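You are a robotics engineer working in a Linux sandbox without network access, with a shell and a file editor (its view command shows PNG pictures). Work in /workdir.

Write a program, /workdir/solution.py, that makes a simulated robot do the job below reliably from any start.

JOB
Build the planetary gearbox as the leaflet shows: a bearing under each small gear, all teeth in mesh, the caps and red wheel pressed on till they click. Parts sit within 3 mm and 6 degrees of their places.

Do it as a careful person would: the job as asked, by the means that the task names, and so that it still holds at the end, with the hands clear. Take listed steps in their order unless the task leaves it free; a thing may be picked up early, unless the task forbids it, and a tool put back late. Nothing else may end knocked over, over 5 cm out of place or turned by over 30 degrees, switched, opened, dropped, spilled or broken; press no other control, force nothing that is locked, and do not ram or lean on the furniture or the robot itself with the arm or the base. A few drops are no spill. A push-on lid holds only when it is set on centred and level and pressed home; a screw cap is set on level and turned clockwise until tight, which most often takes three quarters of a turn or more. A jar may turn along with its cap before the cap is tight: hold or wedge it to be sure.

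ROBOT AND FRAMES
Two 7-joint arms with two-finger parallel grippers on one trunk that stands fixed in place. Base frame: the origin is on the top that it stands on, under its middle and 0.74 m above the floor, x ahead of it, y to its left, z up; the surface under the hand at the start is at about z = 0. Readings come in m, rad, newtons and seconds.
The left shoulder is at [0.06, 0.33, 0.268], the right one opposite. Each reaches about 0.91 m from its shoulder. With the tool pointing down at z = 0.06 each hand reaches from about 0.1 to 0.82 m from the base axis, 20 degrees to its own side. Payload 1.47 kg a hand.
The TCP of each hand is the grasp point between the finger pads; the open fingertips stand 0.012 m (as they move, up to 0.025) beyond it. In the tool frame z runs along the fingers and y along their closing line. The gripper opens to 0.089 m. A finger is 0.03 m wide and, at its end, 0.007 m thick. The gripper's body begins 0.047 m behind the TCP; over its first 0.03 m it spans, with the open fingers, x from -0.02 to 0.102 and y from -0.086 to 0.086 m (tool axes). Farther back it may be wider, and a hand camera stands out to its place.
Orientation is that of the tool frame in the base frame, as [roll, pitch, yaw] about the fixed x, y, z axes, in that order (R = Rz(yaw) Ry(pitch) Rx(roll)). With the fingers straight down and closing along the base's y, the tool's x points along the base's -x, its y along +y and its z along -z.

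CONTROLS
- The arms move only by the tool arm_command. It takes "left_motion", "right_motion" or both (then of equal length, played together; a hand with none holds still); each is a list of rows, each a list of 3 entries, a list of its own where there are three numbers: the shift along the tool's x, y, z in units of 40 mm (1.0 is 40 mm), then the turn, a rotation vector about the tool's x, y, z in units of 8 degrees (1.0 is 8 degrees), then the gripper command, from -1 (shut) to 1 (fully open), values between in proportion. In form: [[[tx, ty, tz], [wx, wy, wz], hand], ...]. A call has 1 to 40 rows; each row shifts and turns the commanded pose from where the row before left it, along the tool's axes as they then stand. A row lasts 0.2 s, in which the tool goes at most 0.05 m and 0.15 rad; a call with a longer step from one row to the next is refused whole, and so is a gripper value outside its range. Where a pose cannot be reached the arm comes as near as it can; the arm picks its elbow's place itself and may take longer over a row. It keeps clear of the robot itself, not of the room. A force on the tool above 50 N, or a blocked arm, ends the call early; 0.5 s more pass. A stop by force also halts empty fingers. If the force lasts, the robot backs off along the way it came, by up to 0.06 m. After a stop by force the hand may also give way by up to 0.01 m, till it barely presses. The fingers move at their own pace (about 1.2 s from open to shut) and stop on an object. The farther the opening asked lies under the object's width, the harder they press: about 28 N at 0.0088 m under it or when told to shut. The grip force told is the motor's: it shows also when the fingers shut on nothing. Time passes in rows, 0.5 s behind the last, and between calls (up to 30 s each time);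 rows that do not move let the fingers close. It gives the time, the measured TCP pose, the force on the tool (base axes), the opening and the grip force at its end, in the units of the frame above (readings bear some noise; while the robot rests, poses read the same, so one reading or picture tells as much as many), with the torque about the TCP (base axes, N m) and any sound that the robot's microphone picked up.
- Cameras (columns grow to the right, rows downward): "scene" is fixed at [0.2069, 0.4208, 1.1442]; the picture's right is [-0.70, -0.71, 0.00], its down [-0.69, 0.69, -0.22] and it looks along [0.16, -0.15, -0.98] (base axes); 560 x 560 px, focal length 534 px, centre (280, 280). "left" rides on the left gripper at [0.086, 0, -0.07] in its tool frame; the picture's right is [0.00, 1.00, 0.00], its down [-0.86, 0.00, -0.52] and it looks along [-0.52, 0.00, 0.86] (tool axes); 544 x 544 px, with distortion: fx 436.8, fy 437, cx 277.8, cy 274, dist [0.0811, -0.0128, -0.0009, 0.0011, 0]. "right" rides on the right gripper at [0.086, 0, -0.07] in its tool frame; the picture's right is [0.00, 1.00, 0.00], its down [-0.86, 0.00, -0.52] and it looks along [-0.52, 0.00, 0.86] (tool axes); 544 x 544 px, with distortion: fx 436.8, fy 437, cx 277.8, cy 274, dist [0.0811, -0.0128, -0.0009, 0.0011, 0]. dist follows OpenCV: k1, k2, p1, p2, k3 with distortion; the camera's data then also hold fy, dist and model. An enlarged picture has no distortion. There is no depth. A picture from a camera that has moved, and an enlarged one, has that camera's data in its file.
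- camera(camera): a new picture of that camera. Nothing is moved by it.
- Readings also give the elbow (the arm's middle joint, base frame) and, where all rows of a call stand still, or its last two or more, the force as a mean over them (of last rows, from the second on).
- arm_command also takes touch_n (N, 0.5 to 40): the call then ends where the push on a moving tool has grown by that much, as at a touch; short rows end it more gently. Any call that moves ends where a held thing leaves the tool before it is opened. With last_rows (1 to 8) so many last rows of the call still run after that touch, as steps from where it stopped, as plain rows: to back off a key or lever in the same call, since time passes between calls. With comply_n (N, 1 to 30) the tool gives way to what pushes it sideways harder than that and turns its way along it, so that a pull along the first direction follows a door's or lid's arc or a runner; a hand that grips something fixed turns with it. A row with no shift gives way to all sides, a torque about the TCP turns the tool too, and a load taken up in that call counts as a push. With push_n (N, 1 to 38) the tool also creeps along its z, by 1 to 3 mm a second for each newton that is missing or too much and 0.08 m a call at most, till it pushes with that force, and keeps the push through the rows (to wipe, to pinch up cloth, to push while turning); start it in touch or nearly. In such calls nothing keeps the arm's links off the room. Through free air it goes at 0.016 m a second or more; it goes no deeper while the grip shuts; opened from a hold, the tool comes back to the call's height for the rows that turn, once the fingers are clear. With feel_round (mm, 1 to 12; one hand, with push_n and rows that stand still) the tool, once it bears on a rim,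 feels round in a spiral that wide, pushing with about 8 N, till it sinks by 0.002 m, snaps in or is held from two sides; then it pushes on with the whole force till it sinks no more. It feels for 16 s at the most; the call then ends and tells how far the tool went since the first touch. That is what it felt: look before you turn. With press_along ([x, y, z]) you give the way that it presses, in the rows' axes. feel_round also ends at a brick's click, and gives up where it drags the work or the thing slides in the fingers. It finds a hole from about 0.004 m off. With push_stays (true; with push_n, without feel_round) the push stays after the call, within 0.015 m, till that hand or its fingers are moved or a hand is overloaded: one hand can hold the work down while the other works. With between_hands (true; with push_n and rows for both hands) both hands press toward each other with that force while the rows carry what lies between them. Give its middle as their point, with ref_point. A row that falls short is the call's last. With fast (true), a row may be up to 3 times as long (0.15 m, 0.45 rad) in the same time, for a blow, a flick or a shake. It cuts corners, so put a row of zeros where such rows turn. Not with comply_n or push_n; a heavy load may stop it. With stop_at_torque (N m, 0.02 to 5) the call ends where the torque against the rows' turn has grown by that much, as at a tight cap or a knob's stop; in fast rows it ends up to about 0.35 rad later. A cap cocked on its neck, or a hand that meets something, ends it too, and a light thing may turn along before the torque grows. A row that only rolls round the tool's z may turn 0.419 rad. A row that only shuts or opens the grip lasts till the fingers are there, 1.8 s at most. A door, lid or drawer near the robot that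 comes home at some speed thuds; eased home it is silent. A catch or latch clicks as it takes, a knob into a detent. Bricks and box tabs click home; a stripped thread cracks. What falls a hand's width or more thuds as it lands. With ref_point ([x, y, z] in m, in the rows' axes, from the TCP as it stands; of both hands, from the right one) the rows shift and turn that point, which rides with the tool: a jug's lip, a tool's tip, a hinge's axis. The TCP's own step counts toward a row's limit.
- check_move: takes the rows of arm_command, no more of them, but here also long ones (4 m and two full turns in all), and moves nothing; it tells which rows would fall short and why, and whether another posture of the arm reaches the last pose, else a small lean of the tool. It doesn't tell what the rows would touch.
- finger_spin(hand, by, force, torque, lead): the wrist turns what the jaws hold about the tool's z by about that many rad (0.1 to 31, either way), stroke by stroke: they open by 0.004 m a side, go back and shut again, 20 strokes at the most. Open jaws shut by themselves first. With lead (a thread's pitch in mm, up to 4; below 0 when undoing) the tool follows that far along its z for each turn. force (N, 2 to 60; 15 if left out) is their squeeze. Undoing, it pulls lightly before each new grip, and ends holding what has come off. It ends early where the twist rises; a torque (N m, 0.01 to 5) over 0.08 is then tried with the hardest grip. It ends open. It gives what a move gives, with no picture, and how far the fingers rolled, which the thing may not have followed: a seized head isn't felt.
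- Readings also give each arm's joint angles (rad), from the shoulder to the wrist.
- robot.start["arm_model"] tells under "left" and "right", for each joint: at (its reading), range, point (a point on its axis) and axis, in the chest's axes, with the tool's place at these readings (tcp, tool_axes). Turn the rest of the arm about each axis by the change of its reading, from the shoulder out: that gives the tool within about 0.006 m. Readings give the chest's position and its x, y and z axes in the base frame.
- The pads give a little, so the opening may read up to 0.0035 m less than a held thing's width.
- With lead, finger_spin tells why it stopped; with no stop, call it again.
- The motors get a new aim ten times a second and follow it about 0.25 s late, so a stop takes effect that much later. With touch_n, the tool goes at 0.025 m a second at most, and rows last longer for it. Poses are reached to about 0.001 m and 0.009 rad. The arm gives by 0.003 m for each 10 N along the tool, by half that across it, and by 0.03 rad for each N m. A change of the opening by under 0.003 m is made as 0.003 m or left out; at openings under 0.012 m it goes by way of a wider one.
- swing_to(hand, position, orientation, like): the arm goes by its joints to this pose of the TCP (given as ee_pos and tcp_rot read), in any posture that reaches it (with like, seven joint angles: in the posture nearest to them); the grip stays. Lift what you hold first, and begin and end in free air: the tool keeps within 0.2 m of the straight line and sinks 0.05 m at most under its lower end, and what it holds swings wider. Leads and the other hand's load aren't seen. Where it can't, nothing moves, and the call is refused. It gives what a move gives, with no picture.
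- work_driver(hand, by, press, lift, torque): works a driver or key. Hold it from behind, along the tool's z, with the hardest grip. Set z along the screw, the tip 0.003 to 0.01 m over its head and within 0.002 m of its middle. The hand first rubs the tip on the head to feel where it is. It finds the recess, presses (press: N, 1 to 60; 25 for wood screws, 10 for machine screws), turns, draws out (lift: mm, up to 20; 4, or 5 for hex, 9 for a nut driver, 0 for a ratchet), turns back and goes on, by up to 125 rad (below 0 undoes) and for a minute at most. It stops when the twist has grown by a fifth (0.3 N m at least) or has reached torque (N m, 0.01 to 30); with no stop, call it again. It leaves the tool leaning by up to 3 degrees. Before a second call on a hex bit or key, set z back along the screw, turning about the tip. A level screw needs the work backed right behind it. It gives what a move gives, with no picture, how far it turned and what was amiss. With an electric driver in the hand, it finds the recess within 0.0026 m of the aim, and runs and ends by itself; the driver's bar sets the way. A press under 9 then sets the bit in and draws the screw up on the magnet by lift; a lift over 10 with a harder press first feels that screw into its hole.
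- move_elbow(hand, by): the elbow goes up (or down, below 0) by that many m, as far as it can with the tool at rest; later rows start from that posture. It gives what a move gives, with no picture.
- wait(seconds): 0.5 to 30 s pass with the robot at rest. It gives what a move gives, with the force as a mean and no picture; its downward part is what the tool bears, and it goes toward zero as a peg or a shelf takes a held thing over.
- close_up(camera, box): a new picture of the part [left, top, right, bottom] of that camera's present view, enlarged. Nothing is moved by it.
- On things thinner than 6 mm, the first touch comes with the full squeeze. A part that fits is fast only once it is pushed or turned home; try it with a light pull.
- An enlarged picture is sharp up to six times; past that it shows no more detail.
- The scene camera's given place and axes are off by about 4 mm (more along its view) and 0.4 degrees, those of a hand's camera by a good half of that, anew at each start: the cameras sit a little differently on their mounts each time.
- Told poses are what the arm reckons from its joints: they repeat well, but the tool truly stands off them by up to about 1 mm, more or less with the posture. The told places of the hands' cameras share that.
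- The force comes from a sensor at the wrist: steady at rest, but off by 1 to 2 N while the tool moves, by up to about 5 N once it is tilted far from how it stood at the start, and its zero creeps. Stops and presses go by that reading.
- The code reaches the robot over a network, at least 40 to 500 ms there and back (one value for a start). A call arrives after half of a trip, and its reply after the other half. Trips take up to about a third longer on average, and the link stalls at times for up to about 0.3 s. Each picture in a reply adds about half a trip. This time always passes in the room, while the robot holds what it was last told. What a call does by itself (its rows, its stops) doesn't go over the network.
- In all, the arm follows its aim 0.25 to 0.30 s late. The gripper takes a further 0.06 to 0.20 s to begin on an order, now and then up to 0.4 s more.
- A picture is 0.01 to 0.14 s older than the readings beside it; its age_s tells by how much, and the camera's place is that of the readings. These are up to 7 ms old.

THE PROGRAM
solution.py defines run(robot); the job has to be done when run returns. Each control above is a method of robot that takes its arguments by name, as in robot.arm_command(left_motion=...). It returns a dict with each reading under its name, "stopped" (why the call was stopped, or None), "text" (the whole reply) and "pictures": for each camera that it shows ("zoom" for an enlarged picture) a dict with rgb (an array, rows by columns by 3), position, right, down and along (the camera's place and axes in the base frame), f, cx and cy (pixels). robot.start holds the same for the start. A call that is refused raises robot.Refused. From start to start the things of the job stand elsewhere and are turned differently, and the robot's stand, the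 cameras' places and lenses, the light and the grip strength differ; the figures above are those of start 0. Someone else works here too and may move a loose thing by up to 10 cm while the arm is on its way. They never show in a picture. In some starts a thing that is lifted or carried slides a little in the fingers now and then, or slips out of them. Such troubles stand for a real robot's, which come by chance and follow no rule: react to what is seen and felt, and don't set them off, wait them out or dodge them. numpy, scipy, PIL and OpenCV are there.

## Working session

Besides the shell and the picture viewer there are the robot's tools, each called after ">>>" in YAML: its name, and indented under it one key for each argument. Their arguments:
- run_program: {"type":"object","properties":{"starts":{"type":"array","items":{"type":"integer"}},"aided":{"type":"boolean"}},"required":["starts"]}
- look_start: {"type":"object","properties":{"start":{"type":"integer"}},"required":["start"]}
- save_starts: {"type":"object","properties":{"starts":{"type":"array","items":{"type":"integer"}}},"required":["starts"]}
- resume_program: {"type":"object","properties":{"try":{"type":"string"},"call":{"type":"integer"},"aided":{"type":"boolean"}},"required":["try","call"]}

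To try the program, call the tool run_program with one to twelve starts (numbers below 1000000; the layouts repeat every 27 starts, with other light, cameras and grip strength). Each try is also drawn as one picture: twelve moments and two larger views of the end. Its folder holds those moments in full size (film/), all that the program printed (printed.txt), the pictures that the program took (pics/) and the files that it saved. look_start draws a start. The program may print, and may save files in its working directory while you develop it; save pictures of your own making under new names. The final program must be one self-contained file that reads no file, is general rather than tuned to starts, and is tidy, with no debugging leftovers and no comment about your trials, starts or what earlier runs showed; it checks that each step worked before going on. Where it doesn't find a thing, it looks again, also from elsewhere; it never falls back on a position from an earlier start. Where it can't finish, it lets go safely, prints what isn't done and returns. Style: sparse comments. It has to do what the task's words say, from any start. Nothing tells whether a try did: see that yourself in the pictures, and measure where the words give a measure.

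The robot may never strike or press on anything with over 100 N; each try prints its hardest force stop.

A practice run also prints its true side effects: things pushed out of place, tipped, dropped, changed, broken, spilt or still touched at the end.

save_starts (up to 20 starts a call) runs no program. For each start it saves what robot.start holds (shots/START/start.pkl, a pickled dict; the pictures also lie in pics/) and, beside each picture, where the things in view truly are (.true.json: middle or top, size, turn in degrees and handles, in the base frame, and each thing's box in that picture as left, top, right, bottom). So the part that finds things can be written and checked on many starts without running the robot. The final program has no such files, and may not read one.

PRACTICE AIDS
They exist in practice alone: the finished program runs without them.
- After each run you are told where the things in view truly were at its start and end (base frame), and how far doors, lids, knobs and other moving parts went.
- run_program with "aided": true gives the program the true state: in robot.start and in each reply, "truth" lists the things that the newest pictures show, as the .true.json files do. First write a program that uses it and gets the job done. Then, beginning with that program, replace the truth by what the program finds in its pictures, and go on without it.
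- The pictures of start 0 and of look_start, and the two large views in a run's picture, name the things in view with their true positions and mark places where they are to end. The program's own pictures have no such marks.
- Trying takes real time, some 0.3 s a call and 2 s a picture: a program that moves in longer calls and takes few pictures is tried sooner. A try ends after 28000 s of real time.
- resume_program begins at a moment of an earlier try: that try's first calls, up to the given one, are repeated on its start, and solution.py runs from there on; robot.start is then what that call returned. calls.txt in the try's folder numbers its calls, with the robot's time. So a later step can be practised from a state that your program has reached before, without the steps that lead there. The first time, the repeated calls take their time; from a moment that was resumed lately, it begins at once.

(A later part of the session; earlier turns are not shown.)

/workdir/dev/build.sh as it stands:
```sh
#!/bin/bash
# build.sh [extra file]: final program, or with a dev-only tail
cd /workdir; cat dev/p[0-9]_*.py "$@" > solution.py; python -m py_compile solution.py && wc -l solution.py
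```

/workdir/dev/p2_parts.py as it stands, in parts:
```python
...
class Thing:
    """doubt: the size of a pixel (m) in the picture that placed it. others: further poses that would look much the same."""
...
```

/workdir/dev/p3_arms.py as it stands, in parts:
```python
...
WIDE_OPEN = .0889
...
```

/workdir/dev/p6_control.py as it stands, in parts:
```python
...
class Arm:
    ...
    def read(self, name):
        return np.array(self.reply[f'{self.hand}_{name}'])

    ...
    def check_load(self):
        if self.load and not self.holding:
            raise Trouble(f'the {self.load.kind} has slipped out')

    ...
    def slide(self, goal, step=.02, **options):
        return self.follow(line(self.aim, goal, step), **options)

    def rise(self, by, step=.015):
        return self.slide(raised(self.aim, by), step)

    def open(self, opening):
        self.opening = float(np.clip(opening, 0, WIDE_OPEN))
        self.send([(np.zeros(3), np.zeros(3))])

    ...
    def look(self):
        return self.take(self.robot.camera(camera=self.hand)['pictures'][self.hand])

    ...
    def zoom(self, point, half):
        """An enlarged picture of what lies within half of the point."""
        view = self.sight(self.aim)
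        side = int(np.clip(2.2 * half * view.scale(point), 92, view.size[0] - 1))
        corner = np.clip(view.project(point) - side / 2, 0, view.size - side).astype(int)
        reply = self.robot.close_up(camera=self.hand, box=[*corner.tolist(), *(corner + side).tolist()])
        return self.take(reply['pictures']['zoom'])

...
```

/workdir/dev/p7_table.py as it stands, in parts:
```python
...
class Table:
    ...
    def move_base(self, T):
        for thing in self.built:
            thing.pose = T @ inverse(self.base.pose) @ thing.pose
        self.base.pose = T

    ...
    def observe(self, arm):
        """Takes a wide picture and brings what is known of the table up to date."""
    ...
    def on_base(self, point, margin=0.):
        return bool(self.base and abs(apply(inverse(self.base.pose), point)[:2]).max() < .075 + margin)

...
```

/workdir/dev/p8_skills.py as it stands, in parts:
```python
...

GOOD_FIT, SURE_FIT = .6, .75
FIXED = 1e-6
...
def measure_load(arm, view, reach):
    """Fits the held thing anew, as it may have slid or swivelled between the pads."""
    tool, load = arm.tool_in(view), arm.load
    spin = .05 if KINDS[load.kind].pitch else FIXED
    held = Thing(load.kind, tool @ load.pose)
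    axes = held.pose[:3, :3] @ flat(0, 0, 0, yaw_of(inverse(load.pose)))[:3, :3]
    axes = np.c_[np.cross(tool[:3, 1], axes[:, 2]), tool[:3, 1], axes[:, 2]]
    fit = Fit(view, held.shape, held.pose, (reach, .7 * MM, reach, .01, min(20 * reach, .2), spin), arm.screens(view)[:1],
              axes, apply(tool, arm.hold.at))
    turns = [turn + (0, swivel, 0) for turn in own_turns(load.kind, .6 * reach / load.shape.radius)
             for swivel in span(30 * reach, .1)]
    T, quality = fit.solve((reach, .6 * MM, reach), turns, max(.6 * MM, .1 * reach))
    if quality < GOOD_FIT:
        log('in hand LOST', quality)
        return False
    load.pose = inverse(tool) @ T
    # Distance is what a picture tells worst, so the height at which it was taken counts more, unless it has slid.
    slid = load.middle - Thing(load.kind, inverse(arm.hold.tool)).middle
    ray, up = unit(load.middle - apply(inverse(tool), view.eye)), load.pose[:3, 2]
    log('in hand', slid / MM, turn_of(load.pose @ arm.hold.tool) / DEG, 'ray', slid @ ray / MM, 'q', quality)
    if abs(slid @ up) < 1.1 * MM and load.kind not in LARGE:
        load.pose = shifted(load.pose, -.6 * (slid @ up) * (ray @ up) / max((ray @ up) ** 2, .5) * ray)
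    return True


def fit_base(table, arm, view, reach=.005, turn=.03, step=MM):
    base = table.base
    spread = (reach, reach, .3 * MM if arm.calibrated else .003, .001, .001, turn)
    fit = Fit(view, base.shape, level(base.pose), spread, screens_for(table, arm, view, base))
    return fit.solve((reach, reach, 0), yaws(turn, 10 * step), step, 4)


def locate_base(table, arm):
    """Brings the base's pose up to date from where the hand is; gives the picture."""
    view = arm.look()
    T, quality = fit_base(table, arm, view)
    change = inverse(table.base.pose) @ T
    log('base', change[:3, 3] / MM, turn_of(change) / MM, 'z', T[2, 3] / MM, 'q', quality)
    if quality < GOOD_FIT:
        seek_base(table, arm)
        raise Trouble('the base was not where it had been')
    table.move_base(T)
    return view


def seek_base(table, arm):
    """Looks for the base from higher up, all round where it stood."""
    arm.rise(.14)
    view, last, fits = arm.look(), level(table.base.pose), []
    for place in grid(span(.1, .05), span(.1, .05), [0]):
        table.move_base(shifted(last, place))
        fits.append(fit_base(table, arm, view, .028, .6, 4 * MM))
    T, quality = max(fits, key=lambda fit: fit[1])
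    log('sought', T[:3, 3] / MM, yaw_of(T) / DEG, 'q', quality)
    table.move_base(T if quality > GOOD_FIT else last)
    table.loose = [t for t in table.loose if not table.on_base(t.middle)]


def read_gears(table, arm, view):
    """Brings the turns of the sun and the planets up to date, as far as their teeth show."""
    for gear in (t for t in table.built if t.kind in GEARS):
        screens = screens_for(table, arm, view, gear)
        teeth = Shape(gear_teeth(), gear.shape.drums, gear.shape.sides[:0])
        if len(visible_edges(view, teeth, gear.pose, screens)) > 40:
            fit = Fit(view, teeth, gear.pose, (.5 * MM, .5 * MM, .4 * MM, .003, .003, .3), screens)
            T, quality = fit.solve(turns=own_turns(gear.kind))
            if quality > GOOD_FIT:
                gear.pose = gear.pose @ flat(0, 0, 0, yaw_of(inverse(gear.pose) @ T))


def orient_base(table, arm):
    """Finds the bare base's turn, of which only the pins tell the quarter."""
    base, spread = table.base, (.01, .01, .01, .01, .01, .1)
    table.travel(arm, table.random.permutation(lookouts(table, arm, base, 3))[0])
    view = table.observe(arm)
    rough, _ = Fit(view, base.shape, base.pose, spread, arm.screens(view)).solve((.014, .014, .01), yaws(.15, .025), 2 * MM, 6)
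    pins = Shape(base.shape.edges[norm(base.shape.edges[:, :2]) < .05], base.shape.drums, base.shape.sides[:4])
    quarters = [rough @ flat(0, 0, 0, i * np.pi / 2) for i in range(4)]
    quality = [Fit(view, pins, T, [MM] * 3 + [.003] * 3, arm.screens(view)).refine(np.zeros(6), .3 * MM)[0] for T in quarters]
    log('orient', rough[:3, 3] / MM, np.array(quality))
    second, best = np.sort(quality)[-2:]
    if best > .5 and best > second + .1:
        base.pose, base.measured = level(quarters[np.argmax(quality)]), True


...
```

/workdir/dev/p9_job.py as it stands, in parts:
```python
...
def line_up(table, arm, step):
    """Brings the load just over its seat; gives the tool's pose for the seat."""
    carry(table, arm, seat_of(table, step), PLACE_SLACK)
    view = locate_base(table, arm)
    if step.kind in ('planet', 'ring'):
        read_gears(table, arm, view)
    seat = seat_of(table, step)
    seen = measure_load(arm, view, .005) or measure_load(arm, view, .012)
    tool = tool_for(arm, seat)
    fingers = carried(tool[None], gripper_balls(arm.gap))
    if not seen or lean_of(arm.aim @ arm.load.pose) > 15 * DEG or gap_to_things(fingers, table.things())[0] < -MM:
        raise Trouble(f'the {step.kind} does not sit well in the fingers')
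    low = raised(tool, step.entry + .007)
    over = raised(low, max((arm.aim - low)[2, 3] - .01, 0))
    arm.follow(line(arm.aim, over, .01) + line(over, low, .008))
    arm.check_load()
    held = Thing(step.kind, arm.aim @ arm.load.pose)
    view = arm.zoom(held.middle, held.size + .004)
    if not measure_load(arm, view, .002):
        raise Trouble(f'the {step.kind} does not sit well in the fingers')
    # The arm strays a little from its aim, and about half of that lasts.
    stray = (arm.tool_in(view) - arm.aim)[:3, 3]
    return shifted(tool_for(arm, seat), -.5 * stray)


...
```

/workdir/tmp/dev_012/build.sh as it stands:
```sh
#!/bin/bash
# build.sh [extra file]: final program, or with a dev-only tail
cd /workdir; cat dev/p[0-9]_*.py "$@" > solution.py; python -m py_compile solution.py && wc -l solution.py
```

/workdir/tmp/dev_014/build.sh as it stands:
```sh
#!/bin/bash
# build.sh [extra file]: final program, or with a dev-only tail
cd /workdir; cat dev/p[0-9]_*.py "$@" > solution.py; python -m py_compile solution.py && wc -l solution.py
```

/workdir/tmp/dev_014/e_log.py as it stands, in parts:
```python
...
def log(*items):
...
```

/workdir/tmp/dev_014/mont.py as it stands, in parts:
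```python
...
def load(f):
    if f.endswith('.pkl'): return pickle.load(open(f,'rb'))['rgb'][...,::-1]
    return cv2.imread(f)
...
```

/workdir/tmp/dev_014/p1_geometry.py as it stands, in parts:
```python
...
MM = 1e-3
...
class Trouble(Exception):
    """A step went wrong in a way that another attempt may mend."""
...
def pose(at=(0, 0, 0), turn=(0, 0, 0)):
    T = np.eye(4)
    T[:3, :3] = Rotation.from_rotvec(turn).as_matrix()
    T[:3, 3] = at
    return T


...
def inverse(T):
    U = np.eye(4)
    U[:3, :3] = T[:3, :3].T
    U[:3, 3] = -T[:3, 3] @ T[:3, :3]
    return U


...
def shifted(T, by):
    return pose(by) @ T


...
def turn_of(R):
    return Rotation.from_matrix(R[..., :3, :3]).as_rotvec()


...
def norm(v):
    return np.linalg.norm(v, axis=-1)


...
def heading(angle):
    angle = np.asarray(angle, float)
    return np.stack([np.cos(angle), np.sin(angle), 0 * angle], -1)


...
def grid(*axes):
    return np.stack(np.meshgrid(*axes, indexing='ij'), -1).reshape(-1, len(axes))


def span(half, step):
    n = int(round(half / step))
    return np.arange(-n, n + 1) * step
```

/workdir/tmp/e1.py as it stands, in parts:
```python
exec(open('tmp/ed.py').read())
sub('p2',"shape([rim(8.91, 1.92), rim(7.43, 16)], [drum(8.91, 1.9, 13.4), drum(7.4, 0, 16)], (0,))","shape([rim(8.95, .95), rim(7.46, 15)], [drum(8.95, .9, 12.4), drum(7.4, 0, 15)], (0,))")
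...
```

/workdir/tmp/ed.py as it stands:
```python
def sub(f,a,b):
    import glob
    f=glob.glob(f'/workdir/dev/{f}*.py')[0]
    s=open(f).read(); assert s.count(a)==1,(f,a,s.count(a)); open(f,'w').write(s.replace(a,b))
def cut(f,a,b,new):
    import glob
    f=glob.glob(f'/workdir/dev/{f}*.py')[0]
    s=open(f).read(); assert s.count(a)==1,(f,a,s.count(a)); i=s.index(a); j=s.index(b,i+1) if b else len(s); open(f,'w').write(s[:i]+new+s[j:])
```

```bash
cd /workdir; export OMP_NUM_THREADS=1 OPENBLAS_NUM_THREADS=1; grep -B4 -A16 "has slipped out" runs/014_start{35,55}/log.txt -h | cut -c1-160; cat > tmp/e2.py <<'E'
exec(open('tmp/ed.py').read())
sub('p8','GOOD_FIT, SURE_FIT = .6, .75','FAIR_FIT, GOOD_FIT, SURE_FIT = .48, .6, .75')
cut('p8','def locate_base','def read_gears','''def locate_base(table, arm):
    """Brings the base's pose up to date from where the hand is; gives the picture."""
    view, last = arm.look(), table.base.pose
    T, quality = fit_base(table, arm, view)
    log('base', (inverse(last) @ T)[:3, 3] / MM, turn_of(inverse(last) @ T) / MM, 'z', T[2, 3] / MM, 'q', quality)
    if quality < (FAIR_FIT if norm((T - last)[:3, 3]) < .003 else GOOD_FIT):
        arm.rise(.14)
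        view = arm.look()
        T, quality = seek_base(table, arm, view)
        if quality < GOOD_FIT:
            raise Trouble('the base is not to be seen')
    table.move_base(T)
    if norm((T - last)[:3, 3]) > .01:
        table.loose = [t for t in table.loose if not table.on_base(t.middle)]
        raise Trouble('the base has been moved')
    return view


def seek_base(table, arm, view):
    """Fits the base all round where it stood."""
    last, fits = table.base.pose, []
    for place in grid(span(.1, .05), span(.1, .05), [0]):
        table.move_base(shifted(last, place))
        fits.append(fit_base(table, arm, view, .028, .6, 4 * MM))
    table.move_base(last)
    log('sought', max(fits, key=lambda fit: fit[1])[0][:3, 3] / MM, np.sort([f[1] for f in fits])[-8:])
    return max(fits, key=lambda fit: fit[1])


''')
sub('p8','''    if quality < GOOD_FIT:
        log('in hand LOST', quality)''','''    if quality < (FAIR_FIT if norm((T - held.pose)[:3, 3]) < .002 else GOOD_FIT):
        log('in hand LOST', quality)''')
sub('p8','''def fit_base(table''','''def zoom_on_load(arm, margin):
    held = Thing(arm.load.kind, arm.aim @ arm.load.pose)
    return arm.zoom(held.middle, held.size + margin)


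def find_load(arm, view):
    return measure_load(arm, view, .005) or measure_load(arm, zoom_on_load(arm, .012), .012)


def fit_base(table''')
sub('p8','''    view = table.observe(arm)
    measure_load(arm, view, .005) or measure_load(arm, view, .012)
''','''    find_load(arm, table.observe(arm))
''')
sub('p9','seen = measure_load(arm, view, .005) or measure_load(arm, view, .012)','seen = find_load(arm, view)')
sub('p9','''    held = Thing(step.kind, arm.aim @ arm.load.pose)
    view = arm.zoom(held.middle, held.size + .004)
''','''    view = zoom_on_load(arm, .004)
''')
E
python tmp/e2.py; dev/build.sh dev/e_log.py; cat tmp/t_move.py; cat tmp/fake.py
```

```text
[113 232s p37] plan right [745.67,-60.89,25.00] True pitch 15.00 lean 0.00
[117 235s p39] measured sun [745.41,-59.01,24.88] yaw -11.13 lean 0.07 n 1 q 0.89
[120 244s p39] closed 21.50 [-0.72,-0.18,0.65] [-0.60,0.10,0.10]
[121 246s p39] STOP arm_command stopped in row 9 (right hand): the held thing left the tool; the commanded pose is now the measured one
[121 246s p39] TROUBLE the sun has slipped out
[121 246s p39] LOST sun [746.70,-59.00,114.90]
[122 247s p39] ---- sun 1
[126 253s p41] plan right [748.10,-37.80,25.00] True pitch 15.00 lean 0.00
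[130 259s p43] measured sun [748.79,-37.92,24.83] yaw 14.45 lean 0.06 n 10 q 0.88
[133 271s p43] closed 21.10 [-0.70,-0.40,0.80] [-1.00,-0.20,-0.20]
[136 276s p44] in hand [-0.71,0.23,0.15] [-0.29,-0.34,-0.07] ray 0.61 q 0.80
[138 282s p44] set down -0.11 drop 0.00
[141 287s p44] ---- sun 2
[141 287s p44] plan right [665.61,-59.73,25.00] False pitch 0.00 lean 0.00
[145 290s p46] measured sun [667.10,-59.53,24.85] yaw -14.74 lean 0.09 n 10 q 0.91
[148 301s p46] closed 21.10 [0.20,-0.14,-0.89] [-0.70,-0.10,-0.10]
[151 305s p47] base [0.24,0.15,-0.14] [-0.07,-0.01,-0.59] z -0.32 q 0.84
[151 305s p47] in hand [-0.23,0.27,0.43] [0.17,0.17,0.19] ray 0.46 q 0.81
[153 308s p48] in hand [-0.19,0.30,0.37] [0.07,0.22,0.05] ray 0.40 q 0.84
[154 312s p48] lowered -0.04 [0.43,-0.27,0.03] [-0.90,-0.39,-0.20]
[157 316s p49] seated [0.19,0.55,0.11] [0.10,-0.05,-0.08] q 0.85
--
[102 211s p34] measured bearing [451.26,339.41,15.50] yaw -0.00 lean 0.04 n 1 q 0.94
[105 218s p34] closed 22.10 [0.43,0.59,-0.26] [-0.40,0.10,0.50]
[108 224s p34] STOP swing_to stopped (left hand): the held thing left the tool; the commanded pose is now the measured one
[108 224s p34] travel: the left arm was stopped on its way
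[115 243s p34] TROUBLE the bearing has slipped out
[115 243s p34] LOST bearing [435.30,210.60,120.20]
[115 243s p34] ---- bearing 1
[119 250s p36] plan right [440.74,230.25,15.40] False pitch 0.00 lean 0.00
[125 260s p38] measured bearing [439.67,238.38,3.21] yaw 0.00 lean 0.03 n 11 q 1.01
[128 268s p38] closed 22.10 [-0.68,-0.07,-0.07] [-0.10,0.00,0.40]
[133 278s p39] base [-0.68,0.73,-0.21] [-0.13,0.00,-1.30] z -0.18 q 0.87
[133 278s p39] in hand [-1.05,-0.78,0.46] [-0.02,-0.47,-0.00] ray 1.06 q 0.90
[135 281s p40] in hand [-0.47,-0.77,-0.09] [0.12,-0.04,0.00] ray 0.27 q 0.93
[136 284s p40] lowered 10.27 [-0.28,0.09,-10.28] [-0.20,-0.03,0.10]
[137 287s p40]   again -0.43 [-0.08,-0.00,0.42] [-3.41,-1.56,-5.61]
[140 292s p41] seated [0.24,0.34,0.22] [0.00,-0.09,0.00] q 0.90
[140 292s p41] ---- bearing 0
[140 292s p41] plan left [458.74,378.72,15.40] False pitch 0.00 lean 0.00
[147 306s p43] measured bearing [458.30,378.69,15.58] yaw 0.00 lean 0.04 n 11 q 0.93
[150 315s p43] closed 22.10 [0.22,0.00,-0.14] [-0.30,0.20,0.50]
[153 322s p44] base [0.30,-0.25,0.09] [0.11,0.10,-0.18] z -0.10 q 0.82
2046 solution.py
import os,sys; os.chdir('/workdir/tmp'); args=sys.argv[1:]; sys.argv=sys.argv[:1]
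exec(open('t_plan.py').read())
EV=[]
def log(*a): EV.append(' '.join(map(str,a))[:60])
def put(arm,q=None,T=None):
    if q is None: q=arm.chain.solve([T])[0][0]
    T=arm.chain.forward(q[None])[0][0]; arm.reply=dict(arm.reply); h=arm.hand
    arm.reply[h+'_joint angles']=q; arm.reply[h+'_ee_pos']=T[:3,3]; arm.reply[h+'_tcp_rot']=Rotation.from_matrix(T[:3,:3]).as_euler('xyz'); arm.aim=T
def setgap(arm,g): arm.reply=dict(arm.reply); arm.reply[arm.hand+'_finger_gap']=min(g,WIDE_OPEN)
N=[0]; W=[1]
def swing(arm,q):
    N[0]+=1; W[0]=min(W[0],T.gaps(arm,between([arm.joints,q],.05),arm.body(),[],T.other(arm))[0].min()); put(arm,q); return True
Arm.swing=swing
for s in map(int,args):
    T=world(s); T.stations={a.hand:T.plan_stations(a) for a in T.arms}; out=[]; t0=time.time(); N[0]=0; W[0]=1; EV.clear()
    for step in STEPS:
        kind=step.kind; place=inverse(T.base.pose)@seat_of(T,step); things=[t for t in T.loose if t.kind==kind]; w='?'; target=T.base.pose@place
        if things:
            w=''
            for i in range(6):
                try:
                    thing,arm,hold,tool,spot=plan(T,things,target)
                    p=round(lean_of(tool@DOWN)/DEG); w+=arm.hand[0]+(str(p) if p else '')
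                    setgap(arm,hold.width+PICK_SLACK); T.travel(arm,hover_over(tool))
                    arm.hold=replace(hold,tool=inverse(thing.pose)@tool); arm.load=Thing(kind,inverse(arm.hold.tool)); setgap(arm,hold.width); T.loose.remove(thing)
                    try: carry(T,arm,target if spot is None else spot,PLACE_SLACK if spot is None else PICK_SLACK)
                    except Trouble: T.loose.append(thing); raise
                    finally: arm.load=None
                    if spot is None: break
                    thing.pose=spot; T.loose.append(thing)
                except Trouble as e: w+='!'; EV.append(str(e))
            else: w+='FAIL'
        T.built.append(Thing(kind,target)); T.barred.clear()
        if kind in PRESSED: w+='+' if any(best_tool(T,a,pinch(.016*UP,0,p,0.),T.built[-1].pose,T.built[-1],0.) for p in PITCHES for a in T.arms) else 'NOPRESS'
        out.append(w)
    print(s,' '.join(out),'|',round(time.time()-t0),'s',N[0],'swings',round(W[0]*1000),set(EV) or '',flush=True)
import pickle,sys,time
exec(open('/workdir/solution.py').read().split('\nimport pickle, time')[0])
def log(*a): pass
np.set_printoptions(linewidth=200,precision=3,suppress=True)
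class Fake:
    class Refused(Exception): pass
    def __init__(s,n): s.start=pickle.load(open(f'/workdir/shots/{n}/start.pkl','rb'))
```

```bash
cd /workdir; export OMP_NUM_THREADS=1 OPENBLAS_NUM_THREADS=1; (python tmp/t_move.py $(seq 0 2 26) > tmp/m0.txt 2>&1 &) ; python tmp/t_move.py $(seq 1 2 26) > tmp/m1.txt 2>&1; sleep 20; cat tmp/m0.txt tmp/m1.txt | sort -n | cut -c1-220
```

```text
0 l l l l l l l l15l l l l l l15l r l15r+ ?+ ?+ ?+ ?+ | 13 s 60 swings 7 
1 l l lr l l l lr l l l l r15 r30r r r+ ?+ ?+ ?+ ?+ | 23 s 69 swings 13 
2 l l r l l r l30r l30r r r r r15 l l l+ ?+ ?+ ?+ ?+ | 11 s 70 swings 9 
3 l l l l l15r r l r15r l l r l ? l l+ l+ ?+ ?+ ?+ | 12 s 66 swings 15 
4 l l l l l l l ? l r r r l15l l l+ l15l+ ?+ ?+ ?+ | 10 s 47 swings 12 
5 l l r r l l lr l15l l r r r r15 r l30l+ ?+ ?+ ?+ ?+ | 17 s 78 swings 1 
6 l l l15r l l30r l lr ? l l l l15 r r r+ l+ ?+ ?+ ?+ | 23 s 99 swings 19 
7 r r l l l l l l l r r l15r r15r r r+ ?+ ?+ ?+ ?+ | 9 s 48 swings 12 
8 r r r r r15r l l r38r l l l l l15l l l+ ?+ ?+ ?+ ?+ | 13 s 44 swings 5 
9 l l l l r r l r15r r r r r r r r+ ?+ ?+ ?+ ?+ | 15 s 65 swings 12 
10 l r l l l l l l30r r r r r ? r r+ r+ ?+ ?+ ?+ | 8 s 56 swings 20 
11 l l l l l l l l l r l l l l lr+ ?+ ?+ ?+ ?+ | 7 s 45 swings 23 
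12 r r r r l l r l l r l r r15l l r+ ?+ ?+ ?+ ?+ | 11 s 68 swings 15 
13 l l l l l l r r r r r r r r r+ ?+ ?+ ?+ ?+ | 8 s 43 swings 0 
14 l l l l l l l r l r r l r r r+ ?+ ?+ ?+ ?+ | 6 s 44 swings -1 
15 l l l l l45l l l l l l r r r r r+ ?+ ?+ ?+ ?+ | 9 s 37 swings 35 
16 l l l l l l l l30l l r r l30l ? l l+ r+ ?+ ?+ ?+ | 10 s 50 swings 32 
17 l l r r l l l l15r r r r r l30l l l+ ?+ ?+ ?+ ?+ | 14 s 66 swings 15 
18 l l l l l l r l l r r ? ? r r+ r+ r+ ?+ ?+ | 13 s 53 swings 19 
19 l l l l l l l l l r r r l15l l r+ ?+ ?+ ?+ ?+ | 13 s 60 swings 4 
20 l l l l r r l15l ? l r r r r15r r r+ r15r+ ?+ ?+ ?+ | 10 s 60 swings 18 
21 l l l l l l l l15l l l l r ? r r+ r+ ?+ ?+ ?+ | 9 s 39 swings 25 
22 l l l l l l l r r r r l l l l+ ?+ ?+ ?+ ?+ | 12 s 49 swings 27 
23 r r r r r l r l15l l l l15l l30l l38l l l+ ?+ ?+ ?+ ?+ | 17 s 55 swings 14 
24 l l l l l l l l l r r l ? l r+ l30r+ ?+ ?+ ?+ | 10 s 53 swings 27 
25 r r r l l l l l l l r l r15r r l+ ?+ ?+ ?+ ?+ | 13 s 70 swings 20 
26 l l l l l l l l l l r r15r ? r l+ r15l+ ?+ ?+ ?+ | 17 s 60 swings -7 {'travel: the right arm is in the way'}
```

```bash
cd /workdir; cat > dev/e_drop.py <<'E'


_carry, _rng, _drops = carry, None, []
_ODDS = {'bearing': .2, 'sun': .6, 'planet': .3, 'ring': .4, 'spacer': .35, 'cover': .4, 'cap': .35, 'wheel': .6}


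def _drop(arm, where):
    _drops.append(arm.load.kind)
    log('INJECT', where, arm.load.kind, arm.aim[:3, 3] / MM)
    arm.opening = min(arm.hold.width + .02, WIDE_OPEN)
    start = arm.aim
    arm.slide(shifted(arm.aim, _rng.uniform(.02, .05) * heading(_rng.uniform(0, 7))), .012)
    arm.open(0)
    arm.check_load()


def carry(table, arm, T, slack):
    global _rng
    _rng = _rng or np.random.default_rng(int(abs(table.base.pose[0, 3]) * 1e7))
    kind = arm.load.kind
    now = _drops.count(kind) < 1 + (kind in ('spacer', 'cap')) and _rng.random() < _ODDS[kind] and arm.aim[2, 3] > .11
    late = _rng.random() < _LATE
    if now and not late:
        _drop(arm, 'early')
    _carry(table, arm, T, slack)
    if now and late:
        _drop(arm, 'late')


_LATE = 0.
E
dev/build.sh dev/e_log.py dev/e_drop.py
```

```text
2076 solution.py
```

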